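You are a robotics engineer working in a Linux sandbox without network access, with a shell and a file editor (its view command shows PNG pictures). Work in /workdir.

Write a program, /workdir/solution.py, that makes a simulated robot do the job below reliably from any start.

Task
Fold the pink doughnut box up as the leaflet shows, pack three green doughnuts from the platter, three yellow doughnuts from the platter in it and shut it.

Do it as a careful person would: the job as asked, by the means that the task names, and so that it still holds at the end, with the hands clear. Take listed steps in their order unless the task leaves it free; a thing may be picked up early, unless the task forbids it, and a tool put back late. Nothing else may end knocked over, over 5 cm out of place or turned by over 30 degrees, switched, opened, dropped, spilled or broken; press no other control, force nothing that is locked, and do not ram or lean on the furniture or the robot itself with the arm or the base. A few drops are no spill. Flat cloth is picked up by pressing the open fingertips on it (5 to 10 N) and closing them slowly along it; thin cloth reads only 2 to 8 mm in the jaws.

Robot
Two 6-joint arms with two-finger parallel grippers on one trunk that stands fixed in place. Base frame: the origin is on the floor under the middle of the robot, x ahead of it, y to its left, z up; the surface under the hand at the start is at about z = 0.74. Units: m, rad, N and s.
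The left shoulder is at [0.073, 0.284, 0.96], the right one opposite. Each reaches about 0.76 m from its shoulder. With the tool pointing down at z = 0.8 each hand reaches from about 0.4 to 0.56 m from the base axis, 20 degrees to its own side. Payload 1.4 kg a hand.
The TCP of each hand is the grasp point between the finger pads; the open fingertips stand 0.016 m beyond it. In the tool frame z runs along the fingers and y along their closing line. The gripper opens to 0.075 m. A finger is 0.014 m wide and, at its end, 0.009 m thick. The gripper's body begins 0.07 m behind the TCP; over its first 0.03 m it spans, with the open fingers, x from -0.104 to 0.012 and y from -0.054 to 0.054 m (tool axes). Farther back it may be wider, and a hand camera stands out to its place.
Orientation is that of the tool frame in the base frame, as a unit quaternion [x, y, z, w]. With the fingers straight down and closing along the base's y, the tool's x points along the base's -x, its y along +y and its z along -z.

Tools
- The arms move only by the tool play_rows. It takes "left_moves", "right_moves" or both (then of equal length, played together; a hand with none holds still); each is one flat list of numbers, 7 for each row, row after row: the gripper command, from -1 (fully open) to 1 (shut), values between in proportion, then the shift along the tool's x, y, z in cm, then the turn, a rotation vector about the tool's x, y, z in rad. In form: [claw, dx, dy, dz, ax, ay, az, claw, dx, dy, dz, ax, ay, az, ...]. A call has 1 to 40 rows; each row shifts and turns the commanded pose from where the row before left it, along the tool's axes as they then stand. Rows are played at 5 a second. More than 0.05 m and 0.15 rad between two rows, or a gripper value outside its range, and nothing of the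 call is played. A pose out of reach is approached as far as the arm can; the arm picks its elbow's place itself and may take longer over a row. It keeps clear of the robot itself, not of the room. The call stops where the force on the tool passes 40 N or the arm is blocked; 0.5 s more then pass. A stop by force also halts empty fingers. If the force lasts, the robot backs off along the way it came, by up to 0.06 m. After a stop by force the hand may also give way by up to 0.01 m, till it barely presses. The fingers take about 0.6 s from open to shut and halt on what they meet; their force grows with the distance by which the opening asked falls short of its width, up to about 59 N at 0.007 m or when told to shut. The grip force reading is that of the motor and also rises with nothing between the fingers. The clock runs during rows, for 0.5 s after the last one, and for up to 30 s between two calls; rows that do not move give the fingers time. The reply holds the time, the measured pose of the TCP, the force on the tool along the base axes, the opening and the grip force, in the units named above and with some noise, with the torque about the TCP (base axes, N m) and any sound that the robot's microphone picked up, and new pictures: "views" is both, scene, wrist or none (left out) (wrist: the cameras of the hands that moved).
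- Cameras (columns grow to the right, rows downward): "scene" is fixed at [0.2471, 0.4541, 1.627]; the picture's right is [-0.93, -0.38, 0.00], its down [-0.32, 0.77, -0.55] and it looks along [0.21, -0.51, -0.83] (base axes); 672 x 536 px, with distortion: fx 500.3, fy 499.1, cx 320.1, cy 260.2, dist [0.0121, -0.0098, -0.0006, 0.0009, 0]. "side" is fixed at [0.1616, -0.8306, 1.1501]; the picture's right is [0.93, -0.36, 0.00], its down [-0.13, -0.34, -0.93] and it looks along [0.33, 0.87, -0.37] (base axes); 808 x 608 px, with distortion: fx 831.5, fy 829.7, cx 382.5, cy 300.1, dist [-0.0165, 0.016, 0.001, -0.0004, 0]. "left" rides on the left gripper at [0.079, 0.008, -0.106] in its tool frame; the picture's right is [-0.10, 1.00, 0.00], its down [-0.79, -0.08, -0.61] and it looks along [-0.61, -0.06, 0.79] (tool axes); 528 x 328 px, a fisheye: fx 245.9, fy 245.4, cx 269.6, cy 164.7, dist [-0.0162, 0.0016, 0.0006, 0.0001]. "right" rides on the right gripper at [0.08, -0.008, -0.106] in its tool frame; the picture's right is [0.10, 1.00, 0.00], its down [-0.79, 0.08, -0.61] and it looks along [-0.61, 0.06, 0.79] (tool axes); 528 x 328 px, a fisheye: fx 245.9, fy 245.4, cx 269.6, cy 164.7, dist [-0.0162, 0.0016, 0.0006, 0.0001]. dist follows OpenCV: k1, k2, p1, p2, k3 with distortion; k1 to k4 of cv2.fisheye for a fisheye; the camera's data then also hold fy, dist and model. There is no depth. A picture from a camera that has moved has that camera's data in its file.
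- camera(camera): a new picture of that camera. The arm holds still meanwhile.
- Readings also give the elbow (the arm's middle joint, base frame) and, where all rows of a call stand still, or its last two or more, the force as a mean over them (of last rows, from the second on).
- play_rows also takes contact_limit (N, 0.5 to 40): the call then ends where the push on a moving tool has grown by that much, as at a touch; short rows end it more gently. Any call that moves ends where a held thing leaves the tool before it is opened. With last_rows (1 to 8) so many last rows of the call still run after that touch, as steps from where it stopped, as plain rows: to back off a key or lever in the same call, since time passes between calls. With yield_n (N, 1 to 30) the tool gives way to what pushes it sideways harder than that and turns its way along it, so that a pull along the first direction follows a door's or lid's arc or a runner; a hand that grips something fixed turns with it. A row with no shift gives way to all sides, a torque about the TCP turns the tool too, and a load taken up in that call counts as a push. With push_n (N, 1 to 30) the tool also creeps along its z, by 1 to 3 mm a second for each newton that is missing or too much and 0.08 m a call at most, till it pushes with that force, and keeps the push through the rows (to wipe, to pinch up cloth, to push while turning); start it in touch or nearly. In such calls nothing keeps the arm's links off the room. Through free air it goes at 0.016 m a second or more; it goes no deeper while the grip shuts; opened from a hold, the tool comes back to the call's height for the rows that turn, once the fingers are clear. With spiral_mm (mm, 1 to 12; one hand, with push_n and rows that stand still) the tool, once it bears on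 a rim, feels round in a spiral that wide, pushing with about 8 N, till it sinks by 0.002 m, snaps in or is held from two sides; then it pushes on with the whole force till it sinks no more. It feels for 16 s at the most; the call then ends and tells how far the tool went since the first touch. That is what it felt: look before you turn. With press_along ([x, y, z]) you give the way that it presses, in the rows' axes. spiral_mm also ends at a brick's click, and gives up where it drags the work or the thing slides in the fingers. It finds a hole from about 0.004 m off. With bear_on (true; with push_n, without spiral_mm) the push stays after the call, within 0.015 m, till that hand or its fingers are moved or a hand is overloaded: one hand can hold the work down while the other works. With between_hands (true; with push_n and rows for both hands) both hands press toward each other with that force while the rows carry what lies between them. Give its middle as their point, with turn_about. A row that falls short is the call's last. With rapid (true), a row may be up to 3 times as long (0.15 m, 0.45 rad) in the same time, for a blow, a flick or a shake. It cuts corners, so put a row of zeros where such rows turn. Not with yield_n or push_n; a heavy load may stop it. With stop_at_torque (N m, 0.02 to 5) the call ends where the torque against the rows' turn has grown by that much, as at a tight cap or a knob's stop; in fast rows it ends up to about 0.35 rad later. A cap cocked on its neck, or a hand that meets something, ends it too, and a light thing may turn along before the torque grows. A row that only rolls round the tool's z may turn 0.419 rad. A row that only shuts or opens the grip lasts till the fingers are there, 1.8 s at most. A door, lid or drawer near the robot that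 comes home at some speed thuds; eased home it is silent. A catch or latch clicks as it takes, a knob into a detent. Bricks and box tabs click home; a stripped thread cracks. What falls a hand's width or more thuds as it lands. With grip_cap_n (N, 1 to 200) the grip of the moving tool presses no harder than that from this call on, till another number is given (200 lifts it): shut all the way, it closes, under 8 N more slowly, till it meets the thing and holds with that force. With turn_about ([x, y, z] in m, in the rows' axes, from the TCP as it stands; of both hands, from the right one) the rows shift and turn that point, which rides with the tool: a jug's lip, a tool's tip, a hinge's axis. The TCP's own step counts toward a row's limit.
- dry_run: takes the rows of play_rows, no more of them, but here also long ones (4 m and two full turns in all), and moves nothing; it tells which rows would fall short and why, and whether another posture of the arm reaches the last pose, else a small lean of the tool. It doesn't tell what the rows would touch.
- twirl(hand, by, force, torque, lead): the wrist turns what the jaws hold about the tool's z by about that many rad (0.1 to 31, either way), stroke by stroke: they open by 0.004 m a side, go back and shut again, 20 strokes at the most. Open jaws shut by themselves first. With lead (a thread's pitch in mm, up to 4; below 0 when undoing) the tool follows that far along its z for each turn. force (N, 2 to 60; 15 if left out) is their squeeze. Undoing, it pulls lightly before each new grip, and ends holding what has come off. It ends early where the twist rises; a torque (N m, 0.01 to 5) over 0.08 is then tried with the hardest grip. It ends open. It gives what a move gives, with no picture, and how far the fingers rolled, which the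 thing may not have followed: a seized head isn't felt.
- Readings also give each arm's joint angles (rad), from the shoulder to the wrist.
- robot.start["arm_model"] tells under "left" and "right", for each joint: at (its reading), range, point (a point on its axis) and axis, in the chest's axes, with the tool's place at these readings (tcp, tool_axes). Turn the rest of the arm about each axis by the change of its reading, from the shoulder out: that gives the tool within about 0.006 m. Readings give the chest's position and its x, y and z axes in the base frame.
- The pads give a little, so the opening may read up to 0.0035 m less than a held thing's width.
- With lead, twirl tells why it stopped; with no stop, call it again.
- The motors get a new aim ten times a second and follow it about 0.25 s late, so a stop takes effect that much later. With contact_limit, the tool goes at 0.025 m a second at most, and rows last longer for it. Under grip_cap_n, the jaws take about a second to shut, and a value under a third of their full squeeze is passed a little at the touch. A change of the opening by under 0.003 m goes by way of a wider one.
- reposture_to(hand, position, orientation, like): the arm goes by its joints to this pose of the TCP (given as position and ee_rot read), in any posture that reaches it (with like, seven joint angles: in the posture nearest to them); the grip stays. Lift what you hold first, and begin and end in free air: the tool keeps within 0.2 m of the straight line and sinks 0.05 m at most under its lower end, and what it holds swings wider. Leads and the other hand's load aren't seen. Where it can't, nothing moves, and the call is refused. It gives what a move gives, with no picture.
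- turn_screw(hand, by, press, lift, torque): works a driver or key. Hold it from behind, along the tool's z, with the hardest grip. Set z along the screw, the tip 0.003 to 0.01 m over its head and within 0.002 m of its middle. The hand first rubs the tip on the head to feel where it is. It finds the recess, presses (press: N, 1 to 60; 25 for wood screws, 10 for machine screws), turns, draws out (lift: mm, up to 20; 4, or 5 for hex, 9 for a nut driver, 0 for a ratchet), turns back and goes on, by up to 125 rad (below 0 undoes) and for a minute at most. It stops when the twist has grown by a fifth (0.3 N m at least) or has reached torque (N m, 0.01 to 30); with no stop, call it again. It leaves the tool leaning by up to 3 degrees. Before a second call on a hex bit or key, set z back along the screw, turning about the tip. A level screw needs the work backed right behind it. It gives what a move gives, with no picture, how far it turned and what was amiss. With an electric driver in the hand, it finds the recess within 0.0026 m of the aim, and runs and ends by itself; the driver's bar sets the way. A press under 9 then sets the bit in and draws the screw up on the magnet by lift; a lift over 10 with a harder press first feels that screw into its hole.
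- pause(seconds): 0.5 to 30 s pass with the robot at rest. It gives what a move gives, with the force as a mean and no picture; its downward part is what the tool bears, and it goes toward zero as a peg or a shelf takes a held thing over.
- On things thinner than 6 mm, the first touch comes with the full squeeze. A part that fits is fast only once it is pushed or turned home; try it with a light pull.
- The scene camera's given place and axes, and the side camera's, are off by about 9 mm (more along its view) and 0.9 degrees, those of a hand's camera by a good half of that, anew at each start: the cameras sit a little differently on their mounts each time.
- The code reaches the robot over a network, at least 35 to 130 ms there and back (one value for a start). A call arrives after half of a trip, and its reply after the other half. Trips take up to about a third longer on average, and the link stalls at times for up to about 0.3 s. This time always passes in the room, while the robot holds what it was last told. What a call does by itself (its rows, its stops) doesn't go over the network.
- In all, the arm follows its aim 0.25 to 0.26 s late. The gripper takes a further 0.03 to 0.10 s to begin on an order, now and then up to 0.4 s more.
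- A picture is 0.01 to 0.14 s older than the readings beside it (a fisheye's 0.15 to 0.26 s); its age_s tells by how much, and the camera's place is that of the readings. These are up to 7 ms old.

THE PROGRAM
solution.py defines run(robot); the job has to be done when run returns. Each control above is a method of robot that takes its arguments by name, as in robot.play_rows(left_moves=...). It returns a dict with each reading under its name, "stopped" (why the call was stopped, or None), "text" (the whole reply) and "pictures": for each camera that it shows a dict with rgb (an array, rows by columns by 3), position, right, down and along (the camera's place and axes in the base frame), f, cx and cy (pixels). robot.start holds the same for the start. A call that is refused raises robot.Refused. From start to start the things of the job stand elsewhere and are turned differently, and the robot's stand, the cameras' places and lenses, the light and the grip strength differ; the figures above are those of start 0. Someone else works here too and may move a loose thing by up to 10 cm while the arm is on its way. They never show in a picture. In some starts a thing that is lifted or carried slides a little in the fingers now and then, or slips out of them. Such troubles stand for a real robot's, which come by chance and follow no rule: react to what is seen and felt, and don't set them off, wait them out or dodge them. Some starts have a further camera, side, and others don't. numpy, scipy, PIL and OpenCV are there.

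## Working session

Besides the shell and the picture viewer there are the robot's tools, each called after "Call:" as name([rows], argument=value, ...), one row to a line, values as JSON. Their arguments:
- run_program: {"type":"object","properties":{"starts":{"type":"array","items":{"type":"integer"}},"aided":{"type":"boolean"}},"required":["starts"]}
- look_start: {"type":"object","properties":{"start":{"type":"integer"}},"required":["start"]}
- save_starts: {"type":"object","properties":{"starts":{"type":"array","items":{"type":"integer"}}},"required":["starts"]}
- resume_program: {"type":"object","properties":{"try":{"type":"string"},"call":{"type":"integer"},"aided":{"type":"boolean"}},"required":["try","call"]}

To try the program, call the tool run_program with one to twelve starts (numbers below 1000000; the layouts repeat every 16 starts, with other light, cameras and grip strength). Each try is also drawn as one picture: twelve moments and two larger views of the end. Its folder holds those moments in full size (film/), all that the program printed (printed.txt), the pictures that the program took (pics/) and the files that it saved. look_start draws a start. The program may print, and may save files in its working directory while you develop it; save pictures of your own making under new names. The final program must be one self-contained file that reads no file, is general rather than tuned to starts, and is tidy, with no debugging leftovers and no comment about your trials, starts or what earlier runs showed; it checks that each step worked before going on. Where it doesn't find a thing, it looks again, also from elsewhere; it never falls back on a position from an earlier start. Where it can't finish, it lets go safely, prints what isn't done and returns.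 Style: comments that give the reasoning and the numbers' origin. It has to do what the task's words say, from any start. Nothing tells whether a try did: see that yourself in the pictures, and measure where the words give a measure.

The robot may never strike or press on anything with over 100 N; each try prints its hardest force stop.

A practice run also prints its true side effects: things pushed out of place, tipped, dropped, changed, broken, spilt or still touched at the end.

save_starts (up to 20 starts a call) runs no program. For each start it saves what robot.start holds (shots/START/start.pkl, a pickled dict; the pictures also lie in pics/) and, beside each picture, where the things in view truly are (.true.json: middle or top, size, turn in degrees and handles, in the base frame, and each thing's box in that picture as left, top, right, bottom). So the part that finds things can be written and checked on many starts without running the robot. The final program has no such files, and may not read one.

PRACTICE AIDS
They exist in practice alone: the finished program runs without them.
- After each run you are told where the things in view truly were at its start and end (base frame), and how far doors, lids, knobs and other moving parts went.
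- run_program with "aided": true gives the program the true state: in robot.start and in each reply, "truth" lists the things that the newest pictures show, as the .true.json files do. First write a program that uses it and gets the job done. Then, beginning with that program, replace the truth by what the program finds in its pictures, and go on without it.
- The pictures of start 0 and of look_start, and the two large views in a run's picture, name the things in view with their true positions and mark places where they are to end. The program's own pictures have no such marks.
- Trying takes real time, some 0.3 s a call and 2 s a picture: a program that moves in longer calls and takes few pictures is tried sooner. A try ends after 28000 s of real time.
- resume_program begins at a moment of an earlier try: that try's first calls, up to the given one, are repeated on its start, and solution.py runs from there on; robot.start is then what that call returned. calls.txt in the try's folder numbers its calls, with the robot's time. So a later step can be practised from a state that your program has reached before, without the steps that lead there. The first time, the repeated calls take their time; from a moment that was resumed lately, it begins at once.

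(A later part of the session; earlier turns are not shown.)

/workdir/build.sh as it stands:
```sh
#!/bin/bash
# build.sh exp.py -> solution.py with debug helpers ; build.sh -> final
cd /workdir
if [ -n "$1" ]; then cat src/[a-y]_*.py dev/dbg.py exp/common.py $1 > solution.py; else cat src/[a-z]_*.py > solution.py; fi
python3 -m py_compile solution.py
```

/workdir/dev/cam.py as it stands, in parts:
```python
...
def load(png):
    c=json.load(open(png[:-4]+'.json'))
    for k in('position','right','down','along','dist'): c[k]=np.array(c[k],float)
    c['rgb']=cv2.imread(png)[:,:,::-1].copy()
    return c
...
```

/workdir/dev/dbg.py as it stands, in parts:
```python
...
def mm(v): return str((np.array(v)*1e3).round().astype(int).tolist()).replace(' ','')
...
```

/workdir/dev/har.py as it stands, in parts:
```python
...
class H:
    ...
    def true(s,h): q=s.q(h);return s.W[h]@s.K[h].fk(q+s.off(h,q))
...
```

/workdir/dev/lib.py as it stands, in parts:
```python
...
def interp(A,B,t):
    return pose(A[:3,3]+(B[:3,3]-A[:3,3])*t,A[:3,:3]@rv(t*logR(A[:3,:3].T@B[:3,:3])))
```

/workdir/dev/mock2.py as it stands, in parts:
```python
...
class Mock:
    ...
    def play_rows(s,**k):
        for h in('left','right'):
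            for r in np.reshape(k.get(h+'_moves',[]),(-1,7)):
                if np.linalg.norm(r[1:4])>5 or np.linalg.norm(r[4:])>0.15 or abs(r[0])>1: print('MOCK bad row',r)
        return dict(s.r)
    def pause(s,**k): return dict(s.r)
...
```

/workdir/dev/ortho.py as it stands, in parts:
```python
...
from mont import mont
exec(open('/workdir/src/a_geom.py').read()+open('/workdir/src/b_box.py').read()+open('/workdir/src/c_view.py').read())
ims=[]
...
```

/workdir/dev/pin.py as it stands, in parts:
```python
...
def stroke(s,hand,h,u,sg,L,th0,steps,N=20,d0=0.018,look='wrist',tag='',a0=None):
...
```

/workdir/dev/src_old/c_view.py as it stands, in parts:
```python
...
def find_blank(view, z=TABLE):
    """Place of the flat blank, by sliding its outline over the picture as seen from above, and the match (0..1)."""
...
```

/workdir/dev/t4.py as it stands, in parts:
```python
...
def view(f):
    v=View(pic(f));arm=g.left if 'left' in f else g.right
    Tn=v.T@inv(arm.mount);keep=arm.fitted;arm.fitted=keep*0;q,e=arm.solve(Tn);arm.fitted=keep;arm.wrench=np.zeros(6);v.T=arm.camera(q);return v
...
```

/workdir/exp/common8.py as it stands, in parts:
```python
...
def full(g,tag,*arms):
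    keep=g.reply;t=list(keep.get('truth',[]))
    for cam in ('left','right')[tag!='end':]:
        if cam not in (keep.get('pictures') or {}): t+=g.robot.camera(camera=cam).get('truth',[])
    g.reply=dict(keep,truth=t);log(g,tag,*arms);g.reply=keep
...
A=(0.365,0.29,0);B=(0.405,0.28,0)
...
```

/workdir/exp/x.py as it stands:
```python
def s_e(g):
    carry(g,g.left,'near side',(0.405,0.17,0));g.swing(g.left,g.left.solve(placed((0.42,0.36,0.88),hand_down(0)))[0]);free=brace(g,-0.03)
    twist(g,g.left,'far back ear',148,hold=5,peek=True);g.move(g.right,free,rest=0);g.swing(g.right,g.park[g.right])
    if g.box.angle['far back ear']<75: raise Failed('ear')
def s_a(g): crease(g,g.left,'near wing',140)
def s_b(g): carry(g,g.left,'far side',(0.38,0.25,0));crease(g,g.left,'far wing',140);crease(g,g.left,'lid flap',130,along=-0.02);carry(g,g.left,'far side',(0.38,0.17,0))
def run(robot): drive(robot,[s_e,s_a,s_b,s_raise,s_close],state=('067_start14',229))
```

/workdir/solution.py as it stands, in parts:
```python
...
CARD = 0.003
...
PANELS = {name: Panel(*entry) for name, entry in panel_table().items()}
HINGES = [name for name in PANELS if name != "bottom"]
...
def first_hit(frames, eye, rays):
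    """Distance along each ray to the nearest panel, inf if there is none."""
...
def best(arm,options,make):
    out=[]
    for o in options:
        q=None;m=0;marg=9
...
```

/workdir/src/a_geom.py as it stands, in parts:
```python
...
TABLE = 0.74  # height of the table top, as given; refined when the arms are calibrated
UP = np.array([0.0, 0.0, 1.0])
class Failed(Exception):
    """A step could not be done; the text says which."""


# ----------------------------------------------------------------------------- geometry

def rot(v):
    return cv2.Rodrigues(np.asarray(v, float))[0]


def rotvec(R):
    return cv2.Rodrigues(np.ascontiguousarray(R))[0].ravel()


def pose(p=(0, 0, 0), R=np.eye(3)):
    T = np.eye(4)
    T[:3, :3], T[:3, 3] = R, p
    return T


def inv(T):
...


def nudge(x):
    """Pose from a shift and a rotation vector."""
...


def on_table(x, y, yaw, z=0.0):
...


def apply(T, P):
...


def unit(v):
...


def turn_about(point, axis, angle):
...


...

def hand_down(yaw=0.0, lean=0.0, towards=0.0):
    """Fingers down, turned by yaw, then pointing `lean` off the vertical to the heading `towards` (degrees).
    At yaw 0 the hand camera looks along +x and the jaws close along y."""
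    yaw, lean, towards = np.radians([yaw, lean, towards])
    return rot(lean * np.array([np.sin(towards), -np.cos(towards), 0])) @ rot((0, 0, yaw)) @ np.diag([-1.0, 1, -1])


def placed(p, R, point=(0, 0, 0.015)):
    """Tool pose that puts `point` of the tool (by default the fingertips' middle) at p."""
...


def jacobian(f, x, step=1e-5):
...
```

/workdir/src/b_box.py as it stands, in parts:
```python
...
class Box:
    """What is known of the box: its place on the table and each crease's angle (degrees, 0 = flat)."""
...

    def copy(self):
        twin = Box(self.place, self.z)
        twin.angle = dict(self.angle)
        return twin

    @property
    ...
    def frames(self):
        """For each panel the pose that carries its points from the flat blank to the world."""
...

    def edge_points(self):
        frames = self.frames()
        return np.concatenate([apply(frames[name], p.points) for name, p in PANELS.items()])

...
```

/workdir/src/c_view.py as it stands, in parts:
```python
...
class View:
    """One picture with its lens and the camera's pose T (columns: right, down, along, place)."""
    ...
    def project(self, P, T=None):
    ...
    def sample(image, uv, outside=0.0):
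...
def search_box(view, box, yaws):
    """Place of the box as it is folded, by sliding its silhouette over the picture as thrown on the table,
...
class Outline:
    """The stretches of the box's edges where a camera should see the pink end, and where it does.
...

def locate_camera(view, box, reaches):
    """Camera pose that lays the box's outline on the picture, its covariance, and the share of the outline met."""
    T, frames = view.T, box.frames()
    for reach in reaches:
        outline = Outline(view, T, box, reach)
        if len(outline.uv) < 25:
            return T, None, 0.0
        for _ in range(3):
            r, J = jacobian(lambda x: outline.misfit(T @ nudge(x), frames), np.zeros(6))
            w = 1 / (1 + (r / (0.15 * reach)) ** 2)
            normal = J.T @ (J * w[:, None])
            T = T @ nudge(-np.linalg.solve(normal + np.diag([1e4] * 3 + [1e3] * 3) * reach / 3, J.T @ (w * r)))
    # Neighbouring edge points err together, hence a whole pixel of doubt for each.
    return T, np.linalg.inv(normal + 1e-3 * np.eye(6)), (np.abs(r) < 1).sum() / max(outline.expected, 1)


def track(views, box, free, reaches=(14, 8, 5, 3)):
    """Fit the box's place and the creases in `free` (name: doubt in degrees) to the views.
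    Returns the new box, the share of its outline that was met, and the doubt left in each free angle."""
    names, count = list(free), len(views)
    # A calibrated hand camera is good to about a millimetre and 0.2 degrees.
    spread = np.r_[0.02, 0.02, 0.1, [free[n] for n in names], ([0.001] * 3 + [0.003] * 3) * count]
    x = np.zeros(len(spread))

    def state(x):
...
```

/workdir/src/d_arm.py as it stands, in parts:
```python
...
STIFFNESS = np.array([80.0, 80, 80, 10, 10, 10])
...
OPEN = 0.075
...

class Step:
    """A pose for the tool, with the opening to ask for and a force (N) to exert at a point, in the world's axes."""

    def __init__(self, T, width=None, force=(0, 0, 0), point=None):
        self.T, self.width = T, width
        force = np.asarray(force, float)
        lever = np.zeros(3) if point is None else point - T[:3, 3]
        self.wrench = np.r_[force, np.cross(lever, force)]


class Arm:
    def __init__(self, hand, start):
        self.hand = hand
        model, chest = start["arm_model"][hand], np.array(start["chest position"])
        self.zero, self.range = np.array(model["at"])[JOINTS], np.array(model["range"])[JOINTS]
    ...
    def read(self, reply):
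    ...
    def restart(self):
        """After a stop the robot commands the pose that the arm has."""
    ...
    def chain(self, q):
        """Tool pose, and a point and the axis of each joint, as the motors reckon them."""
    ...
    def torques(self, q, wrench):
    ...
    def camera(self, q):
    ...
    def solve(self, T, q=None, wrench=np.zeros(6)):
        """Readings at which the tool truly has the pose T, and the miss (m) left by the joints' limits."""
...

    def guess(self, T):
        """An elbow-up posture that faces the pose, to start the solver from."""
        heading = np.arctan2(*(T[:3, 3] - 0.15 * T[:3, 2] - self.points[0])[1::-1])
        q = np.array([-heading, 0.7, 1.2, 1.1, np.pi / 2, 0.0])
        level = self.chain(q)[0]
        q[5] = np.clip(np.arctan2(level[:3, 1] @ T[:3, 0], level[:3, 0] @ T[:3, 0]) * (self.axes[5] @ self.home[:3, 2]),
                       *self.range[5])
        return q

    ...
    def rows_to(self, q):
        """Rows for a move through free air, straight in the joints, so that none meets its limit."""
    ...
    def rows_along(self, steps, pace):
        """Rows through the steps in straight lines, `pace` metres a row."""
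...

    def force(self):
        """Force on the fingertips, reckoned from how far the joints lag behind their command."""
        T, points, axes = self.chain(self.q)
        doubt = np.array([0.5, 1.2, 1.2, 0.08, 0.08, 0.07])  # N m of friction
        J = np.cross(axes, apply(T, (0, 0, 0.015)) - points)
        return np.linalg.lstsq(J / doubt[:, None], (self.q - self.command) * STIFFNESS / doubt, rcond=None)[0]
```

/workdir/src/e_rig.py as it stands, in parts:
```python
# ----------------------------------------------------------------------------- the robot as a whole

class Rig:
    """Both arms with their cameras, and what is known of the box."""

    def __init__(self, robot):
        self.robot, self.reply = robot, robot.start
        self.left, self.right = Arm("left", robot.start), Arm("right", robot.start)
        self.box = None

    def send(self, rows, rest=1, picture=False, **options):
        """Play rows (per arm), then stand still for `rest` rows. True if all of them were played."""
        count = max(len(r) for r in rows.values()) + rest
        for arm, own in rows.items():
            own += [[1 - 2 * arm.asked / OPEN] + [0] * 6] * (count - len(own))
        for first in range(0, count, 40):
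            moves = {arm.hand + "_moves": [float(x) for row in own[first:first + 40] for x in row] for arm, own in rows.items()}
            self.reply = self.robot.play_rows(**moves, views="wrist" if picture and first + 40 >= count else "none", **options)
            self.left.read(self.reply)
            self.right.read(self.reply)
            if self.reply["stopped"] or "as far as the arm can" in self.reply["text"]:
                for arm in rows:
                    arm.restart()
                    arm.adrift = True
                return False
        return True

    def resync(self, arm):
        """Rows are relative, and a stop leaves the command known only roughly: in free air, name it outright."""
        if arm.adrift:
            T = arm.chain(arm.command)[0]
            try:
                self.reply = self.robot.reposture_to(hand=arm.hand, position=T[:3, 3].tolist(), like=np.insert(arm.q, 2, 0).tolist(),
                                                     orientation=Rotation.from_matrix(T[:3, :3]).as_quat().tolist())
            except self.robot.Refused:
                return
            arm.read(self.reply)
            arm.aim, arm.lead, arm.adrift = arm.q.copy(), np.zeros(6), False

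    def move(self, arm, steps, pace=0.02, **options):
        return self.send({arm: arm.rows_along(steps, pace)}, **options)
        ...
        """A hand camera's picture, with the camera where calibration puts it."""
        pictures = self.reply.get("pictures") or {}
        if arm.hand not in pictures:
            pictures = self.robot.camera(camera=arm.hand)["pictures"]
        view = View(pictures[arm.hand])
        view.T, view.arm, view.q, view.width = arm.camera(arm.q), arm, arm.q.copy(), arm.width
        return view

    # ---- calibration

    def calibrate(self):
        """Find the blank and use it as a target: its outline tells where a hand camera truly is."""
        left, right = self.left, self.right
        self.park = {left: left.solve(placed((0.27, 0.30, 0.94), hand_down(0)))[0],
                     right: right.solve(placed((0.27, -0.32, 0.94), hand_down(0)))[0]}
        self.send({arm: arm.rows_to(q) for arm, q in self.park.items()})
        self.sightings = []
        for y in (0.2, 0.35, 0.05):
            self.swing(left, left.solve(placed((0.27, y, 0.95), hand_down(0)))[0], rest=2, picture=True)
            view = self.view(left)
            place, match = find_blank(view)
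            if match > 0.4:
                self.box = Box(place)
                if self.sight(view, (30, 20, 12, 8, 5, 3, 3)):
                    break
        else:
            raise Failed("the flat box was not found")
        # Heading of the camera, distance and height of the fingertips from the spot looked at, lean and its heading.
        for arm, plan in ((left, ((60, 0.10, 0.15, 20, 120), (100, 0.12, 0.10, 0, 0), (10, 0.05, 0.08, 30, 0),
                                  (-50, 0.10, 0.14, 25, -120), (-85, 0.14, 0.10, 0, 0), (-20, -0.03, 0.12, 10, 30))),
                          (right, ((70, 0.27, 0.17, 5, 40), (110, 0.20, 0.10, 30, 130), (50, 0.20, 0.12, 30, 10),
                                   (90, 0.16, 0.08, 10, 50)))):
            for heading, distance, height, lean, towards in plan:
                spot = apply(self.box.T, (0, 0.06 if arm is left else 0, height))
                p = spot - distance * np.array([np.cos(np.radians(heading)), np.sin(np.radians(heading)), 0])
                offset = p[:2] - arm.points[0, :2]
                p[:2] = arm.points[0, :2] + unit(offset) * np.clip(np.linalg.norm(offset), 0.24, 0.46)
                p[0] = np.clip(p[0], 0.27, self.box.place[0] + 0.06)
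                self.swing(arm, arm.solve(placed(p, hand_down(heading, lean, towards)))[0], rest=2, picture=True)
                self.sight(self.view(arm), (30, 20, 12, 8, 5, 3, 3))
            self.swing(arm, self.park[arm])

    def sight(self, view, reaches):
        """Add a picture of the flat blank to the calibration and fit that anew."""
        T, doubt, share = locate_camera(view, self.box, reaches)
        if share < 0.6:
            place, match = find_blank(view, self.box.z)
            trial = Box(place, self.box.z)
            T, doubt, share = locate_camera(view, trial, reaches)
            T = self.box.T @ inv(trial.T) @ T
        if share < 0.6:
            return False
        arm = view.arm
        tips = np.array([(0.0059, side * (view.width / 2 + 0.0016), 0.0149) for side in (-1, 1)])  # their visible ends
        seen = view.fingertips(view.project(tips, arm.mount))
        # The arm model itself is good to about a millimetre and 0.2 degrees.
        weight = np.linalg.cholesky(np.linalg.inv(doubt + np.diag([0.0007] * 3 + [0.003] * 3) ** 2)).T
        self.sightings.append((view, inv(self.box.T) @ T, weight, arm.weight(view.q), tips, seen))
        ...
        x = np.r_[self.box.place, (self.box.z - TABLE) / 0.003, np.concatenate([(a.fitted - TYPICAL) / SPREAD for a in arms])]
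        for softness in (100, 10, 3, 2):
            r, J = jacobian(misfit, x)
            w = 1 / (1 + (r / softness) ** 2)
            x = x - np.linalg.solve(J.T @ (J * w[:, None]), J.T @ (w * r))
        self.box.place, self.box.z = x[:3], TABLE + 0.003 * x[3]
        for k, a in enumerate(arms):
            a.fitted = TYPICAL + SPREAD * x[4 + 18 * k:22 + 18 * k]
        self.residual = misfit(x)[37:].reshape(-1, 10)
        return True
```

View /workdir/view/a.png

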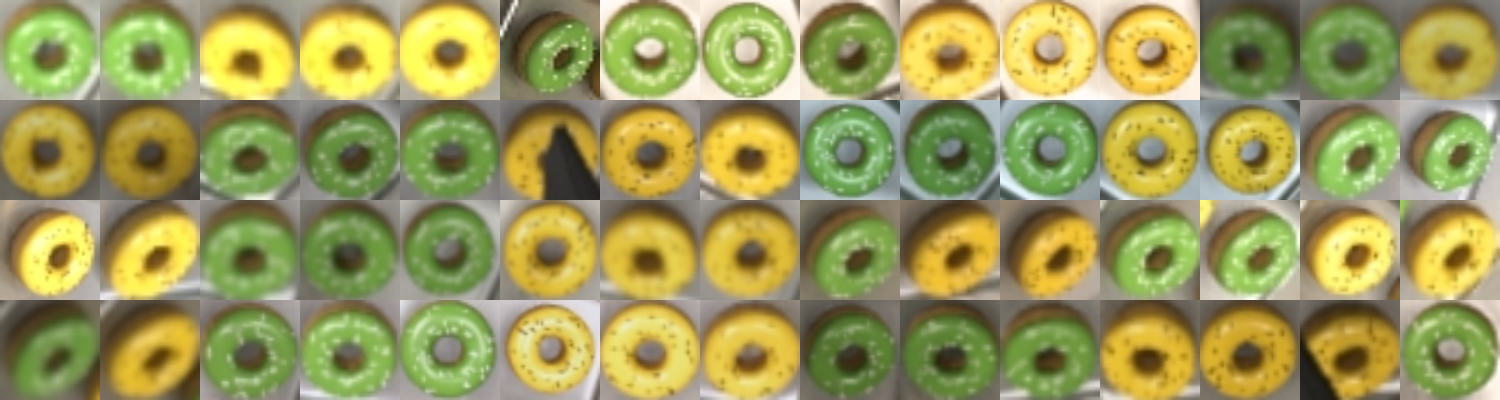

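```bash
cd /workdir; python3 - <<'E'
s=open('src/a_geom.py').read()
s=s.replace('''def rot(v):''','''def sin(degrees):
    return np.sin(np.radians(degrees))


def cos(degrees):
    return np.cos(np.radians(degrees))


def rot(v):''')
s=s.replace('''def hand_down(''','''def gap(A, B):
    """How far apart two poses are; a radian counts as the 0.1 m by which it moves the hand's body."""
    return np.linalg.norm(A[:3, 3] - B[:3, 3]) + 0.1 * np.linalg.norm(rotvec(A[:3, :3].T @ B[:3, :3]))


def hand_down(''')
open('src/a_geom.py','w').write(s)

s=open('src/b_box.py').read()
s=s.replace('''    def copy(self):
        twin = Box(self.place, self.z)
        twin.angle = dict(self.angle)
        return twin
''','''    def copy(self, place=None, angles=()):
        twin = Box(self.place if place is None else place, self.z)
        twin.angle = {**self.angle, **dict(angles)}
        return twin

    @property
    def yaw(self):
        return np.degrees(self.place[2])
''')
s=s.replace('''    def edge_points(self):''','''    def motion(self, place):
        """What carries the box to that place."""
        return on_table(*place, self.z) @ inv(self.T)

    def edge_points(self):''')
open('src/b_box.py','w').write(s)

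s=open('src/c_view.py').read()
s=s.replace("def track(views, box, free, reaches=(14, 8, 5, 3)):","def track(view, box, free, reaches=(20, 12, 7, 4, 3)):")
a=s.index('def track(')
s=s[:a]+'''def track(view, box, free, reaches):
    """Fit the box's place and the creases in `free` (name: doubt in degrees) to the picture.
    Returns the new box, the share of its outline that was met, and the doubt left in each free angle."""
    # A calibrated hand camera is good to about a millimetre and 0.2 degrees.
    spread = np.r_[0.015, 0.015, 0.08, [0.001] * 3, [0.003] * 3, list(free.values())]
    x = np.zeros(len(spread))

    def state(x):
        change = x * spread
        trial = box.copy(box.place + change[:3], {name: box.angle[name] + d for name, d in zip(free, change[9:])})
        return view.T @ nudge(change[3:9]), trial

    def misfit(x):
        T, trial = state(x)
        return outline.misfit(T, trial.frames())

    for reach in reaches:
        outline = Outline(view, *state(x), reach)
        if len(outline.uv) < 20:
            return box, 0.0, dict(free)
        for _ in range(2):
            r, J = jacobian(misfit, x, 1e-3)
            w = 1 / (1 + (r / (0.2 * reach)) ** 2) / (0.4 * reach) ** 2
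            normal = J.T @ (J * w[:, None]) + np.eye(len(x))
            x = x - np.linalg.solve(normal, J.T @ (w * r) + x)
    doubt = np.sqrt(np.diag(np.linalg.inv(normal))) * spread
    share = (np.abs(misfit(x)) < 1.2).sum() / max(outline.expected, len(outline.uv), 40)
    return state(x)[1], share, dict(zip(free, doubt[9:]))


def gauge(view, box, name, low, high):
    """The angle of one crease at which most of the outline is met; of equals, the one nearest to the expected."""
    def score(angle):
        trial = box.copy(angles={name: angle})
        outline = Outline(view, view.T, trial, 4)
        met = (np.abs(outline.misfit(view.T, trial.frames())) < 3).sum()
        return met - 0.4 * outline.expected - 0.02 * abs(angle - box.angle[name])

    return max(np.arange(low, high + 1, 2.5), key=score)


def follow(view, box, loose, ranges):
    """Like track, for a box that may have been moved far. `ranges` gives the bounds of the angles that are unknown."""
    def fit(start):
        trial = track(view, start, loose, (20, 12, 7, 4))[0] if ranges else start
        for name, bounds in ranges.items():
            trial = trial.copy(angles={name: gauge(view, trial, name, *bounds)})
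        return track(view, trial, {**loose, **dict.fromkeys(ranges, 8)}, (6, 4, 3) if ranges else (20, 12, 7, 4, 3))

    found = fit(box)
    if found[1] < 0.7:
        place, _ = search_box(view, box, box.place[2] + np.radians(np.arange(-48, 49, 4)))
        other = fit(box.copy(place))
        if other[1] > found[1] + 0.08:
            found = other
    return found


# ----------------------------------------------------------------------------- doughnuts
# They are 56 mm across and 23 mm high with a 14 mm hole, so their middle lies about 15 mm over the table,
# on the platter as in the box. The icing is seen some 5 mm above that.

RING, TUBE, MIDDLE = 0.0165, 0.0115, 0.015


class Doughnut:
    def __init__(self, colour, place, match):
        self.colour, self.place, self.match = colour, place, match

    def clearance(self, P):
        d = P - self.place
        return np.hypot(np.hypot(d[..., 0], d[..., 1]) - RING, d[..., 2]) - TUBE


def find_doughnuts(view, z):
    """The rings of green or yellow icing that a hand camera looks down on, if their middles are at the height z."""
    cell, eye = 0.0015, view.T[:3, 3]
    span = np.arange(-1, 1, cell / min(0.36, 1.6 * (eye[2] - z))) * min(0.36, 1.6 * (eye[2] - z))
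    ground = np.stack([*np.meshgrid(eye[0] + span, eye[1] + span, indexing="ij"), np.full((len(span),) * 2, z + 0.005)], -1)
    uv = view.project(ground).astype(np.float32)
    rgb = cv2.remap(view.smooth, uv[..., 0], uv[..., 1], cv2.INTER_LINEAR)
    lit = rgb.mean(2) > 0.8 * view.dark
    # Shares of red, green and blue, with the grey of the table as white.
    shares = view.smooth[view.light > view.dark][::7]
    shares = shares / shares.sum(1, keepdims=True)
    rgb = rgb / np.median(shares[np.ptp(shares, axis=1) < np.percentile(np.ptp(shares, axis=1), 20) + 0.03], axis=0)
    r, g, b = np.moveaxis(rgb / (rgb.sum(2, keepdims=True) + 1e-6), -1, 0)
    radius = cell * np.hypot(*np.mgrid[-26:27, -26:27])
    ring, rim = (radius > 0.009) & (radius < 0.0265), (radius > 0.029) & (radius < 0.036)
    template = np.float32(ring / ring.sum() - 0.8 * rim / rim.sum())
    # A ring on blue or purple is a print on something else.
    printed = cv2.filter2D(np.float32(lit & (b > g + 0.06) & (b > r)), -1, np.float32(rim / rim.sum())) > 0.2
    found = []
    for colour, icing in (("green", (g - r > 0.045) & (g - b > 0.1)), ("yellow", (g - r < 0.03) & (g - b > 0.14))):
        score = cv2.filter2D(np.float32(icing & lit), -1, template) * ~printed
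        while score.max() > 0.5:
            i, j = np.unravel_index(score.argmax(), score.shape)
            near = np.linalg.norm(ground - ground[i, j], axis=-1) < 0.04
            top = np.maximum(score - 0.9 * score[i, j], 0) * near
            found.append(Doughnut(colour, np.r_[np.tensordot(top, ground, 2)[:2] / top.sum(), z], float(score[i, j])))
            score[near] = 0
    return found
'''
open('src/c_view.py','w').write(s)

s=open('src/d_arm.py').read()
s=s.replace('''        self.wrench = np.r_[force, np.cross(lever, force)]
''','''        self.wrench = np.r_[force, np.cross(lever, force)]

    def moved(self, M):
        step = Step(M @ self.T, self.width)
        step.wrench = (self.wrench.reshape(2, 3) @ M[:3, :3].T).ravel()
        return step
''')
s=s.replace('''    def guess(self, T):''','''    def margin(self, steps):
        """The least room (rad) that the joints have left along the steps; below 0 if a pose is out of reach."""
        q, least = None, 0.25
        for step in steps:
            q, miss = self.solve(step.T, q, step.wrench)
            command = q + self.torques(q, step.wrench) / STIFFNESS
            room = min((command - self.range[:, 0]).min(), (self.range[:, 1] - command).min())
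            least = min(least, room if miss < 0.0005 else -miss)
        return least

    def choose(self, options, plan):
        """The option whose steps, plan(option), suit the arm best (the first of equals), and its margin."""
        margins = [self.margin(plan(option)) for option in options]
        return options[int(np.argmax(margins))], max(margins)

    def guess(self, T):''')
a=s.index('    def force(self):')
s=s[:a]+'''    def tips(self):
        return apply(self.pose(), (0, 0, 0.015))
'''
open('src/d_arm.py','w').write(s)
E
cat > dev/t6.py <<'E'
from ld import *
import json,time
for s in range(16):
    st=pickle.load(open(f'../shots/{s}/start.pkl','rb'))
    for cam in('right','left'):
        v=View(st['pictures'][cam]);T=[t for t in json.load(open(f'../shots/{s}/pics/000_{cam}.true.json'))['things'] if t['name'] in('green doughnut','yellow doughnut')]
        t0=time.time();D=find_doughnuts(v,0.755);o=f'{s} {cam} {len(T)} {time.time()-t0:.1f}s'
        for d in D:
            e=min([d.place[:2]-t['centre'][:2] for t in T if t['name'][0]==d.colour[0]] or [d.place[:2]],key=np.linalg.norm);o+=f' {d.colour[0]}{d.match:.2f}{mm(e)}'
        if T or D: print(o)
E
./build.sh exp/x.py; cd dev; python3 t6.py
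```

```text
0 right 6 0.4s g0.99[-6,-25] g0.96[-6,-18] g0.94[-1,-15] y0.99[-5,-14] y0.99[-7,-21] y0.98[-14,-22]
0 left 6 0.3s g0.85[-8,32] g0.83[-11,43] y0.94[-6,36] y0.77[21,-40]
1 right 6 0.2s g0.57[72,-655]
1 left 6 0.2s g0.98[-1,3] g0.96[3,-3] g0.88[1,-7] y0.96[2,3] y0.94[-1,0]
2 right 6 0.3s g0.91[-14,-20] g0.91[-14,-24] g0.84[-22,-23] y0.93[-22,-20] y0.93[-17,-23] y0.83[-11,-22]
2 left 6 0.3s g0.98[13,-3] g0.95[17,-4] g0.95[14,-6] y0.99[13,-1] y0.92[13,2] y0.64[16,6]
3 right 6 0.3s g1.00[21,4] g0.99[13,1] g0.67[14,5] y1.00[17,2] y0.99[15,4] y0.99[9,0]
3 left 6 0.2s g0.98[-11,8] g0.97[-12,9] y1.00[-13,10] y0.96[-16,14] y0.88[-12,11]
4 right 6 0.3s g0.96[-6,-6] g0.96[-1,-5] g0.92[-10,-11] y1.00[-4,-4] y0.99[-14,-8] y0.73[-8,-10]
4 left 6 0.2s g0.94[25,-38] g0.83[16,-30] y0.72[10,-30]
5 right 6 0.2s g0.95[13,-3] g0.95[5,-3] g0.92[8,-8] y0.98[8,-4] y0.96[3,-10] y0.82[14,-7]
5 left 6 0.2s g0.99[13,-6] g0.96[19,-8] g0.93[15,-6] y0.93[12,-5] y0.88[13,-5] y0.82[16,-8]
6 right 6 0.2s g0.98[-30,0] y0.94[-29,-14] y0.85[-32,6]
6 left 6 0.2s g0.99[43,-7] g0.96[59,-1] y0.96[45,3] y0.79[53,-2] y0.78[59,8]
7 right 6 0.2s g0.95[-17,-25] g0.93[-20,-26] g0.85[-29,-23] y0.99[-16,-28] y0.98[-24,-21] y0.97[-24,-26]
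7 left 6 0.3s g0.98[11,-28] g0.89[25,-28] g0.78[22,-40] y0.81[16,-26] y0.74[13,-36] y0.73[27,-38]
8 right 6 0.2s g0.98[-6,-12] y0.92[-10,-17] y0.75[-9,-19]
8 left 6 0.3s g1.00[-52,-16] g0.98[-39,-23] g0.98[-31,-9] y0.99[-29,-19] y0.96[-43,-10] y0.74[-52,-23]
9 right 6 0.2s g0.96[-10,-17] g0.86[-8,-22] y0.95[-13,-25] y0.92[-9,-20]
9 left 6 0.3s g0.99[13,-17] g0.89[25,-9] g0.84[25,-19] y0.92[17,-9] y0.81[17,-16] y0.70[25,-6]
10 right 6 0.2s g0.93[21,4] y0.73[17,-2]
10 left 6 0.2s g0.99[-10,-24] g0.80[-8,-31] y0.77[-12,-26] y0.72[-12,-27] y0.64[-15,-28]
11 right 6 0.3s g0.99[-7,-8] g0.99[-5,0] g0.98[-12,2] y0.99[-5,-6] y0.97[-11,-4] y0.78[-8,4]
11 left 6 0.3s g1.00[6,-25] g0.96[9,-33] g0.94[2,-23] y0.92[7,-26] y0.91[4,-25] y0.70[4,-16]
12 right 6 0.3s g0.90[-19,-9] g0.90[-13,-3] g0.84[-25,-4] y0.98[-18,-7] y0.94[-25,1] y0.80[-31,-9]
12 left 6 0.2s g0.99[1,3] g0.94[1,5] g0.82[2,12] y0.89[-1,7] y0.74[-4,13]
13 right 6 0.3s g0.98[-3,4] g0.97[-3,1] g0.88[-6,2] y1.00[-4,2] y0.99[-5,3] y0.93[-5,1]
13 left 6 0.2s g0.96[-3,-8] g0.94[-2,-15] y0.98[-2,-9] y0.93[-6,-7] y0.84[-3,-16]
14 right 6 0.3s g0.98[-10,9] g0.98[-13,5] g0.97[-12,3] y1.00[-13,6] y1.00[-12,5] y0.98[-18,4]
14 left 6 0.3s g0.92[-3,24] g0.90[-2,16] y0.97[-5,22] y0.96[-10,32] y0.94[-1,22]
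15 right 6 0.3s g0.98[-11,-15] g0.92[-17,-12] g0.91[-21,-16] y0.96[-18,-14] y0.94[-28,-16] y0.63[-14,-9]
15 left 6 0.2s g0.98[19,7] g0.76[24,8] y0.85[17,11]
```

```bash
cd /workdir; python3 - <<'E'
s=open('src/a_geom.py').read()
s=s.replace('''    """A step could not be done; the text says which."""
''','''    """A step could not be done; the text says which."""


class Again(Exception):
    """Things are not as a stroke was planned for, so it has to be planned anew."""


def until(done, attempt, tries, what):
    """Call attempt(number of the try) till done() holds."""
    for k in range(tries):
        if done():
            return
        try:
            attempt(k)
        except Again:
            pass
    if not done():
        raise Failed(what)
''')
open('src/a_geom.py','w').write(s)

s=open('src/c_view.py').read()
s=s.replace("def track(view, box, free, reaches):","def track(view, box, free, drift, reaches):")
s=s.replace('''    """Fit the box's place and the creases in `free` (name: doubt in degrees) to the picture.''','''    """Fit the box's place (doubt: `drift` metres) and the creases in `free` (name: doubt in degrees) to the picture.''')
s=s.replace("np.r_[0.015, 0.015, 0.08, [0.001]","np.r_[drift, drift, 5 * drift, [0.001]")
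s=s.replace("def follow(view, box, loose, ranges):","def follow(view, box, loose, ranges, drift):")
s=s.replace("track(view, start, loose, (20","track(view, start, loose, drift, (20").replace("**dict.fromkeys(ranges, 8)}, (6","**dict.fromkeys(ranges, 8)}, drift, (6")
s=s.replace("while score.max() > 0.5:","while score.max() > 0.58:")
s=s.replace('''    span = np.arange(-1, 1, cell / min(0.36, 1.6 * (eye[2] - z))) * min(0.36, 1.6 * (eye[2] - z))
''','''    reach = min(0.36, 1.5 * (eye[2] - z))  # farther out, the rings hide each other
    span = np.arange(-reach, reach, cell)
''')
open('src/c_view.py','w').write(s)

s=open('src/d_arm.py').read()
s=s.replace('''class Step:''','''def hand_points(width):
    """Points of the fingers and the camera in the tool's frame, as measured on pictures of the other hand.
    A finger's outer flank flares by 22 degrees; its edge on the camera's side is straight, the other runs out in a fin."""
    points = [(x, y, -0.09) for x in (0.06, 0.1) for y in (-0.025, 0.025)]
    for s in np.arange(0, 0.072, 0.004):
        thick, fin = np.clip(0.002 + 0.4 * s, 0.009, 0.026), -np.interp(s, (0, 0.046, 0.071), (0.007, 0.04, 0.1))
        section = ((0.007, 0), (0.007, thick), (-0.007, thick), (fin, 0.009), (fin, 0), (fin / 2, 0))
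        points += [(x, side * (width / 2 + y), 0.016 - s) for x, y in section for side in (-1, 1)]
    return np.array(points)


class Step:''')
s=s.replace('''    def tips(self):''','''    def holds_card(self):
        """Shut on the card, the jaws read 2 to 3 mm; shut on nothing, 0.1."""
        return 0.0008 < self.width < 0.007

    def tips(self):''')
open('src/d_arm.py','w').write(s)
E
cat > src/e_room.py <<'E'


# ----------------------------------------------------------------------------- the table

class Room:
    """The free part of the table: from its edge at x = front to the leaflet at x = back, left of the platter."""

    def __init__(self, views, box):
        cell = 0.004
        xs, ys = np.arange(0.1, 0.85, cell), np.arange(0.08, 0.62, cell)
        ground = np.stack([*np.meshgrid(xs, ys, indexing="ij"), np.full((len(xs), len(ys)), box.z)], -1)
        seen, dark, marked = np.zeros((3, len(xs), len(ys)))
        for view in views:
            clear = np.zeros(view.light.shape, np.uint8)
            cv2.circle(clear, tuple(view.centre.astype(int).tolist()), int(view.focal[0]), 1, -1)
            hand = view.project(hand_points(view.width + 0.01)[4:], view.arm.mount)
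            hand = np.r_[hand, hand + (0, len(clear)), hand - (0, 12)]
            cv2.fillConvexPoly(clear, cv2.convexHull(hand.astype(np.int32)), 0)
            uv = view.project(ground)
            valid = view.sample(cv2.erode(clear, np.ones((9, 9), np.uint8)).astype(float), uv) > 0.99
            # Print and rims are sharp; shadows and the table's grain are not.
            contrast = np.abs(view.light / (cv2.GaussianBlur(view.light, (0, 0), 3) + 1) - 1)
            seen += valid
            dark += valid & (view.sample(view.light, uv) < 1.35 * view.dark)
            marked += valid * view.sample(cv2.blur(np.float32(contrast > 0.08), (5, 5)), uv)
        bare = box.clearance(ground) > 0.012
        off = (dark > 0.6 * seen) & (xs[:, None] < box.place[0])
        off = cv2.erode(off.astype(np.uint8), np.ones((3, 3), np.uint8)) > 0
        taken = (cv2.blur(marked * bare / np.maximum(seen, 1), (3, 9)) > 0.06) & (xs[:, None] > box.place[0] + 0.1)
        fronts = [xs[column].max() + 1.5 * cell for column in off.T if column.any()]
        backs = [xs[column].min() for column in taken.T if column.any()]
        if len(fronts) < 20:
            raise Failed("the table's edge was not found")
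        self.front = float(np.median(fronts))
        self.back = float(np.percentile(backs + [xs[-1]] * (len(ys) - len(backs)), 8))
        self.rim = None

    def add_platter(self, doughnuts):
        """The platter, 0.25 by 0.17 m, lies evenly round its two rows of three."""
        places = np.array([d.place for d in doughnuts])
        centre = places.mean(0)
        along = np.linalg.svd(places - centre)[2][0]
        outline = [(x, s * 0.082) for x in np.arange(-0.12, 0.121, 0.005) for s in (-1, 1)]
        outline += [(s * 0.122, y) for y in np.arange(-0.08, 0.081, 0.005) for s in (-1, 1)]
        self.rim = centre - 0.005 * UP + np.array(outline) @ np.array([along, np.cross(UP, along)])

    @property
    def platter_y(self):
        return self.rim[:, 1].max()
E
git mv 2>/dev/null; mv src/e_rig.py src/f_rig.py; rm src/f_fold.py
python3 - <<'E'
s=open('/workdir/src/f_rig.py').read()
a=s.index('    # ---- calibration');cal=s[a:]
head='''

# ----------------------------------------------------------------------------- the robot as a whole

class Rig:
    """Both arms with their cameras, and what is known of the box, the doughnuts and the table."""

    def __init__(self, robot):
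        self.robot, self.reply = robot, robot.start
        self.left, self.right = Arm("left", robot.start), Arm("right", robot.start)
        self.box = self.room = None
        self.locked = set()  # creases that other panels hold fast
        self.doughnuts, self.clicks = [], 0

    # ---- moving

    def take(self, reply):
        self.reply = reply
        self.left.read(reply)
        self.right.read(reply)
        self.clicks += sum(line.count("click") for line in reply["text"].splitlines() if line.startswith("heard"))

    def send(self, rows, rest=0, picture=False, **options):
        """Play rows (per arm), then stand still for `rest` rows. True if all of them were played."""
        count = max(len(r) for r in rows.values()) + max(rest, 2 * picture)
        for arm, own in rows.items():
            own += [[1 - 2 * arm.asked / OPEN] + [0] * 6] * (count - len(own))
        for first in range(0, count, 40):
            moves = {arm.hand + "_moves": [float(x) for row in own[first:first + 40] for x in row] for arm, own in rows.items()}
            self.take(self.robot.play_rows(**moves, views="wrist" if picture and first + 40 >= count else "none", **options))
            if self.reply["stopped"] or "as far as the arm can" in self.reply["text"]:
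                for arm in rows:
                    arm.restart()
                    arm.adrift = True
                return False
        return True

    def resync(self, arm):
        """Rows are relative, and a stop leaves the command known only roughly: in free air, name it outright."""
        if arm.adrift:
            T = arm.chain(arm.command)[0]
            try:
                self.take(self.robot.reposture_to(hand=arm.hand, position=T[:3, 3].tolist(), like=np.insert(arm.q, 2, 0).tolist(),
                                                  orientation=Rotation.from_matrix(T[:3, :3]).as_quat().tolist()))
            except self.robot.Refused:
                return
            arm.aim, arm.lead, arm.adrift = arm.q.copy(), np.zeros(6), False

    def move(self, arm, steps, pace=0.012, **options):
        return self.send({arm: arm.rows_along(steps, pace)}, **options)

    def goto(self, arm, step, **options):
        """Through free air to the step's pose, over whatever of the box is in the way."""
        self.resync(arm)
        arm.asked = step.width
        A, B = arm.pose(arm.aim), step.T
        way = [arm.solve(B)[0]]
        if self.box is not None and gap(A, pose((*B[:2, 3], A[2, 3]), B[:3, :3])) > 0.045:
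            edges = self.box.edge_points()
            passed = np.linalg.norm(edges[:, None, :2] - np.linspace(A[:2, 3], B[:2, 3], 12), axis=-1).min(1) < 0.11
            top = max(self.box.z + 0.11, edges[passed, 2].max(initial=0) + 0.05)
            way = [arm.solve(pose((*T[:2, 3], top), T[:3, :3]), q)[0] for T, q in ((A, arm.aim), (B, way[0])) if T[2, 3] < top - 0.01] + way
        return self.send({arm: [row for q in way for row in arm.rows_to(q)]}, **options)

    def park(self, arm):
        """Out of the other arm's way, and clear of the box and the platter."""
        spot = (0.27, 0.47, 0.97) if arm is self.left else (0.27, -0.34, 0.94)
        if np.linalg.norm(arm.tips() - spot) > 0.04:
            self.goto(arm, Step(placed(spot, hand_down(0)), OPEN))

    def approach(self, arm, step):
        """Go to a stroke's first step and look from there."""
        before = self.box
        if not self.goto(arm, step, picture=True) or not self.look(arm) or gap(before.T, self.box.T) > 0.025:
            raise Again

    def withdraw(self, arm, steps, finished=True, **options):
        """Play a stroke's way out; from its nearest step, if the stroke was not finished."""
        first = 0 if finished else int(np.argmin([gap(arm.pose(), step.T) for step in steps]))
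        if not self.move(arm, steps[first:], pace=0.02, picture=True, **options):
            self.let_go(arm)

    def let_go(self, arm):
        """Loosen the jaws, draw the fingers back and lift them."""
        T = arm.pose()
        back = T @ pose((0, 0, -0.03))
        self.move(arm, [Step(T, min(OPEN, arm.width + 0.015))], rest=3, grip_cap_n=200)
        self.move(arm, [Step(back), Step(pose(0.06 * UP) @ back)])

    # ---- looking

    def view(self, arm):
        """A hand camera's picture, with the camera where calibration puts it."""
        if arm.hand not in (self.reply.get("pictures") or {}):
            self.reply = dict(self.reply, **self.robot.camera(camera=arm.hand))
        view = View(self.reply["pictures"][arm.hand])
        view.T, view.arm, view.q, view.width = arm.camera(arm.q), arm, arm.q.copy(), arm.width
        return view

    def lookout(self, arm, spot, turn=0.0, height=0.14):
        """A step that puts the camera over the spot, or as near to that as the arm reaches with ease."""
        base = arm.points[0, :2]
        heading = np.degrees(np.arctan2(*(spot[:2] - base)[::-1]))
        p = spot[:2] + 0.04 * np.array([cos(heading + turn), sin(heading + turn)])
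        p = base + unit(p - base) * np.clip(np.linalg.norm(p - base), 0.27, 0.48)
        return Step(placed((*p, max(spot[2], self.box.z) + height), hand_down(heading + turn)), OPEN)

    def look(self, arm, ranges=(), drift=0.015):
        """Find the box anew, and measure the creases in `ranges` (name: bounds of its angle).
        True if that worked from where the hand is, False if it had to look from elsewhere."""
        ranges = dict(ranges)
        loose = {name: 8 if "ear" in name else 4 for name, a in self.box.angle.items() if abs(a) > 3 and name not in self.locked}
        panel = next(iter(ranges), "bottom")
        spot = apply(self.box.frames()[panel], PANELS[panel].outline.mean(0))
        for other in (None, (0, 0.12), (70, 0.14), (-70, 0.14), (0, 0.21)):
            if other:
                self.goto(arm, self.lookout(arm, spot, *other), picture=True)
            box, share, doubt = follow(self.view(arm), self.box, loose, ranges, drift)
            if share > 0.5 and all(doubt[name] < 3 for name in ranges):
                self.box = box
                return not other
        raise Failed("the box could not be made out")

    def see_doughnuts(self, view, height=MIDDLE):
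        """Bring the list of doughnuts up to date: one that should show in this picture but doesn't has gone."""
        found, eye = find_doughnuts(view, self.box.z + height), view.T[:3, 3]
        turns = np.arange(0, 360, 30)
        for known in self.doughnuts:
            ring = known.place + 0.02 * np.c_[cos(turns), sin(turns), 0 * turns] + 0.008 * UP
            shows = (view.sample(view.light, view.project(ring)) > view.dark).all()
            shows &= (first_hit(self.box.frames(), eye, unit(ring - eye)) > np.linalg.norm(ring - eye, axis=1)).all()
            shows &= np.linalg.norm((known.place - eye)[:2]) < eye[2] - known.place[2]
            if not shows and all(np.linalg.norm(d.place - known.place) > 0.04 for d in found):
                found.append(known)
        self.doughnuts = found

'''
cal='''    # ---- calibration

    def calibrate(self):
        """Find the blank and use it as a target: its outline tells where a hand camera truly is.
        Returns the pictures taken, or None if they disagree, as when the blank was moved meanwhile."""
        left, right = self.left, self.right
        self.box, self.sightings = None, []
        self.send({left: left.rows_to(left.solve(placed((0.27, 0.3, 0.94), hand_down(0)))[0]),
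                   right: right.rows_to(right.solve(placed((0.27, -0.34, 0.94), hand_down(0)))[0])})
        for y in (0.2, 0.35, 0.05):
            self.goto(left, Step(placed((0.27, y, 0.95), hand_down(0)), OPEN), picture=True)
            view = self.view(left)
            place, match = search_box(view, Box((0.4, 0.2, 0)), np.radians(np.arange(-180, 180, 4)))
            if match > 0.4:
                self.box = Box(place)
                if self.sight(view):
                    break
        else:
            return None
        # Heading of the camera, distance and height of the fingertips from the spot looked at, lean and its heading.
        for arm, plan in ((left, ((60, 0.10, 0.15, 20, 120), (100, 0.12, 0.10, 0, 0), (10, 0.05, 0.08, 30, 0),
                                  (-50, 0.10, 0.14, 25, -120), (-85, 0.14, 0.10, 0, 0), (-20, -0.03, 0.12, 10, 30))),
                          (right, ((70, 0.27, 0.17, 5, 40), (110, 0.20, 0.10, 30, 130), (50, 0.20, 0.12, 30, 10),
                                   (90, 0.16, 0.08, 10, 50)))):
            for heading, distance, height, lean, towards in plan:
                spot = apply(self.box.T, (0, 0.06 if arm is left else 0, height))
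                p = spot - distance * np.array([cos(heading), sin(heading), 0])
                offset = p[:2] - arm.points[0, :2]
                p[:2] = arm.points[0, :2] + unit(offset) * np.clip(np.linalg.norm(offset), 0.24, 0.46)
                p[0] = np.clip(p[0], 0.27, self.box.place[0] + 0.06)
                self.goto(arm, Step(placed(p, hand_down(heading, lean, towards)), OPEN), picture=True)
                self.sight(self.view(arm))
            self.park(arm)
        views = [sighting[0] for sighting, misfit in zip(self.sightings, self.misfits) if misfit < 3]
        if sum(v.arm is left for v in views) < 5 or sum(v.arm is right for v in views) < 3:
            return None
        for view in views:
            view.T = view.arm.camera(view.q)
        return views

'''+cal[cal.index('    def sight('):]
cal=cal.replace("def sight(self, view, reaches):","def sight(self, view):").replace('''        T, doubt, share = locate_camera(view, self.box, reaches)
        if share < 0.6:
            place, match = find_blank(view, self.box.z)
            trial = Box(place, self.box.z)
            T, doubt, share = locate_camera(view, trial, reaches)
''','''        T, doubt, share = locate_camera(view, self.box)
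        if share < 0.6:
            trial = self.box.copy(search_box(view, self.box, self.box.place[2] + np.radians(np.arange(-48, 49, 4)))[0])
            T, doubt, share = locate_camera(view, trial)
''').replace("self.residual = misfit(x)[37:].reshape(-1, 10)","self.misfits = np.sqrt((misfit(x)[37:].reshape(-1, 10)[:, :6] ** 2).mean(1))")
open('/workdir/src/f_rig.py','w').write(head+cal)
s=open('/workdir/src/c_view.py').read()
s=s.replace("def locate_camera(view, box, reaches):","def locate_camera(view, box):").replace('''    T, frames = view.T, box.frames()
    for reach in reaches:''','''    T, frames = view.T, box.frames()
    for reach in (30, 20, 12, 8, 5, 3, 3):''')
open('/workdir/src/c_view.py','w').write(s)
E
cat > src/g_flap.py <<'E'


# ----------------------------------------------------------------------------- folding a flap that lies on the table
# A crease springs back fully from up to 14.5 degrees. Bent farther and held for some seconds, it keeps 0.645 of the
# rest, so a panel that is to stand by itself must be bent to about 150 degrees. Bending takes 0.28 N m on the short
# creases and 0.42 N m on the long ones, far more than the blank's weight holds down: each stroke presses on the table too.

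YIELD = 14.5


def kept(top):
    return 0.645 * (top - YIELD)


class Crease:
    """A hinge as seen along its axis, at one spot: `out` points along the unfolded panel, `up` to where it folds."""

    def __init__(self, box, name, along=0.0, side=1):
        panel = PANELS[name]
        frame = box.frames()[panel.parent]
        self.angle, self.length, self.side = box.angle[name], panel.length, side
        self.origin = apply(frame, panel.hinge + along * panel.axis)
        self.out, self.up, self.axis = (frame[:3, :3] @ v for v in (panel.out, UP, panel.axis))

    def point(self, out, up):
        return self.origin + out * self.out + up * self.up

    def turned(self, angle, along, off=0.0):
        """The point of the panel, folded by `angle`, that lies `along` from the hinge and `off` over its middle."""
        return self.point(along * cos(angle) - off * sin(angle), along * sin(angle) + off * cos(angle))

    def hand(self, roll):
        """Jaws across the hinge; a positive roll raises the outer finger. `side` tells which finger that is."""
        y = self.side * self.out
        return rot(np.radians(roll) * self.axis) @ np.array([np.cross(y, -self.up), y, -self.up]).T

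    def by_inner(self, p, roll, width):
        return placed(p, self.hand(roll), (0, -self.side * width / 2, 0.015))

    def by_outer(self, p, roll, width, depth=0.0):
        return placed(p, self.hand(roll), (0, self.side * width / 2, 0.015 - depth))


def pitched(T, point, degrees):
    """The pose leaned about the jaws' closing line."""
    return turn_about(point, T[:3, 1], np.radians(degrees)) @ T


def pick(arm, options, plan):
    option, margin = arm.choose(options, plan)
    if margin < -0.005:
        raise Failed("a stroke is out of reach")
    return option


def pinch_steps(c, pitch, press, error=np.zeros(3)):
    """The inner finger presses the card down behind the hinge, the outer one squeezes the cut edge,
    and the hand rolls about the inner tip, so that friction lifts the edge to 44 degrees."""
    start = max(0, c.angle)
    rise, run = c.length * sin(start), c.length * cos(start)
    inset = min(0.021, 0.069 - run) - error @ c.out

    def step(inset, roll, width, force, ask, at, push=0.0, lift=0.0):
        p = c.point(-inset, CARD / 2 + lift + max(0, 0.007 * sin(roll))) + error - (error @ c.out) * c.out
        # Leaning a little puts the pads' corners on the card, which hold best.
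        T = pose(0.007 * sin(pitch) * UP) @ pitched(c.by_inner(p, roll, width), p, pitch)
        return Step(T, ask, -force * c.up - push * c.out, p + at * c.out)

    wide, width = min(OPEN, inset + run + 0.008), inset + run - 0.002
    down = [step(inset, -2.5, wide, force, wide, wide / 2, lift=lift) for force, lift in ((0, 0.06), (0, 0.008), (3, 0), (8, 0))]
    grab = [step(inset, -2.5, wide, force, wide, wide / 2) for force in (press / 2 + 4, press - 2, press)]
    grab.append(step(width - run, -2.5, width, press, 0, 0.4 * width))
    lift = []
    for angle in np.arange(start + 4, 45, 4):
        width -= 0.0005
        height, span = c.length * sin(angle) - CARD, np.hypot(width, rise)
        inset = np.sqrt(span ** 2 - height ** 2) - c.length * cos(angle)
        roll = np.degrees(np.arcsin(height / span) - np.arctan2(rise, width))
        late = np.interp(angle, (24, 44), (0, 1))
        force, moment = press * (1 - 0.15 * late), 0.4 * min(1, (angle - start) / 15) * (1 - 0.4 * late)
        lift.append(step(inset, roll, width, force, 0, -0.004 - moment / force, 3 * cos(roll) ** 4 * (1 - late)))
    wide = min(OPEN, width + 0.02)
    away = [step(inset, roll, wide, 4, wide, 0), step(inset, 0.7 * roll, wide, 0, wide, 0, lift=0.02),
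            step(inset + 0.02, 0, wide, 0, wide, 0, lift=0.07)]
    return down, grab, lift, away


def pinch(rig, name, k):
    """Lift a flat flap's edge enough to get a finger under it. Friction barely does it, so each try differs a little."""
    arm = rig.left
    along, pitch, press = ((0, 9, 18), (0, 12, 18), (0.015, 9, 19), (-0.015, 12, 17), (0, 6, 19))[k % 5]

    def plan(side, **more):
        return pinch_steps(Crease(rig.box, name, along, side), pitch, press, **more)

    side = pick(arm, (1, -1) if k % 4 < 2 else (-1, 1), lambda side: [plan(side)[0][-1], plan(side)[2][-1]])
    rig.approach(arm, plan(side)[0][0])
    down = plan(side)[0]
    done = rig.move(arm, down[:2], pace=0.02) and rig.move(arm, down[2:], pace=0.005)
    # Friction holds the tips where they landed, so go on from there.
    _, grab, lift, away = plan(side, error=(arm.tips() - apply(down[-1].T, (0, 0, 0.015))) * done)
    done = done and rig.move(arm, grab, pace=0.02, rest=2, grip_cap_n=11) and rig.move(arm, lift[:1], pace=0.02)
    done = done and rig.move(arm, lift[1:], pace=0.02, rest=8, grip_cap_n=18)
    if done:
        rig.withdraw(arm, away, grip_cap_n=200)
    else:
        rig.let_go(arm)
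    rig.look(arm, {name: (0, 30)})


def fold_steps(c, top, via, drag, to, inside):
    """The jaws close on a flap whose edge is up, which raises it to 90 degrees, and the hand rolls on with it to `top`.
    The box rides along: by the motion `via` first, then by `drag` towards the robot, and in the end it is left at `to`.
    The table bears the hand's push `inside` the hinge."""
    roll = -3 if c.angle < 30 else 0
    depth = min(0.018, c.length * sin(c.angle) - (0 if c.angle < 22 else 0.004))  # of the edge up the outer finger
    force = 0.28 / inside

    def step(angle, roll, width, ask, force=0.0, moment=0.28, off=(0, 0)):
        p = c.turned(angle, c.length, -CARD / 2) + off[0] * c.out + off[1] * c.up
        return Step(c.by_outer(p, roll, width, depth), ask, -force * c.up, c.point(-moment / max(force, 1), 0))

    def clamped(angle, force, moment):
        shift = pose((-drag * np.interp(angle, (96, top - 8), (0, 1)), 0, 0))
        return step(angle, angle - 90, CARD, 0, force, moment).moved(shift @ via)

    width = min(0.062, (CARD + depth * cos(c.angle - roll)) / sin(c.angle - roll))
    wide = min(OPEN, width + 0.016)
    close = [step(c.angle, roll, wide, wide, off=(0.008, 0.06)), step(c.angle, roll, wide, wide, off=(0.008, 0.004)),
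             step(c.angle, roll, wide, wide, force * (c.angle < 22), 0, (0.008, 0))]
    for w in np.linspace(width, CARD, max(1, int((width - CARD) / 0.0033)) + 1):
        angle = roll + np.degrees(np.arctan2(depth, w) + np.arcsin(min(1, CARD / np.hypot(w, depth))))
        # Ask for just so much less as gives the squeeze that bends the crease (8400 N a metre).
        close.append(step(angle, roll, w, max(0, w - min(0.007, 0.55 / np.hypot(w, depth) / 8400)), force))
    close[-1].width = 0
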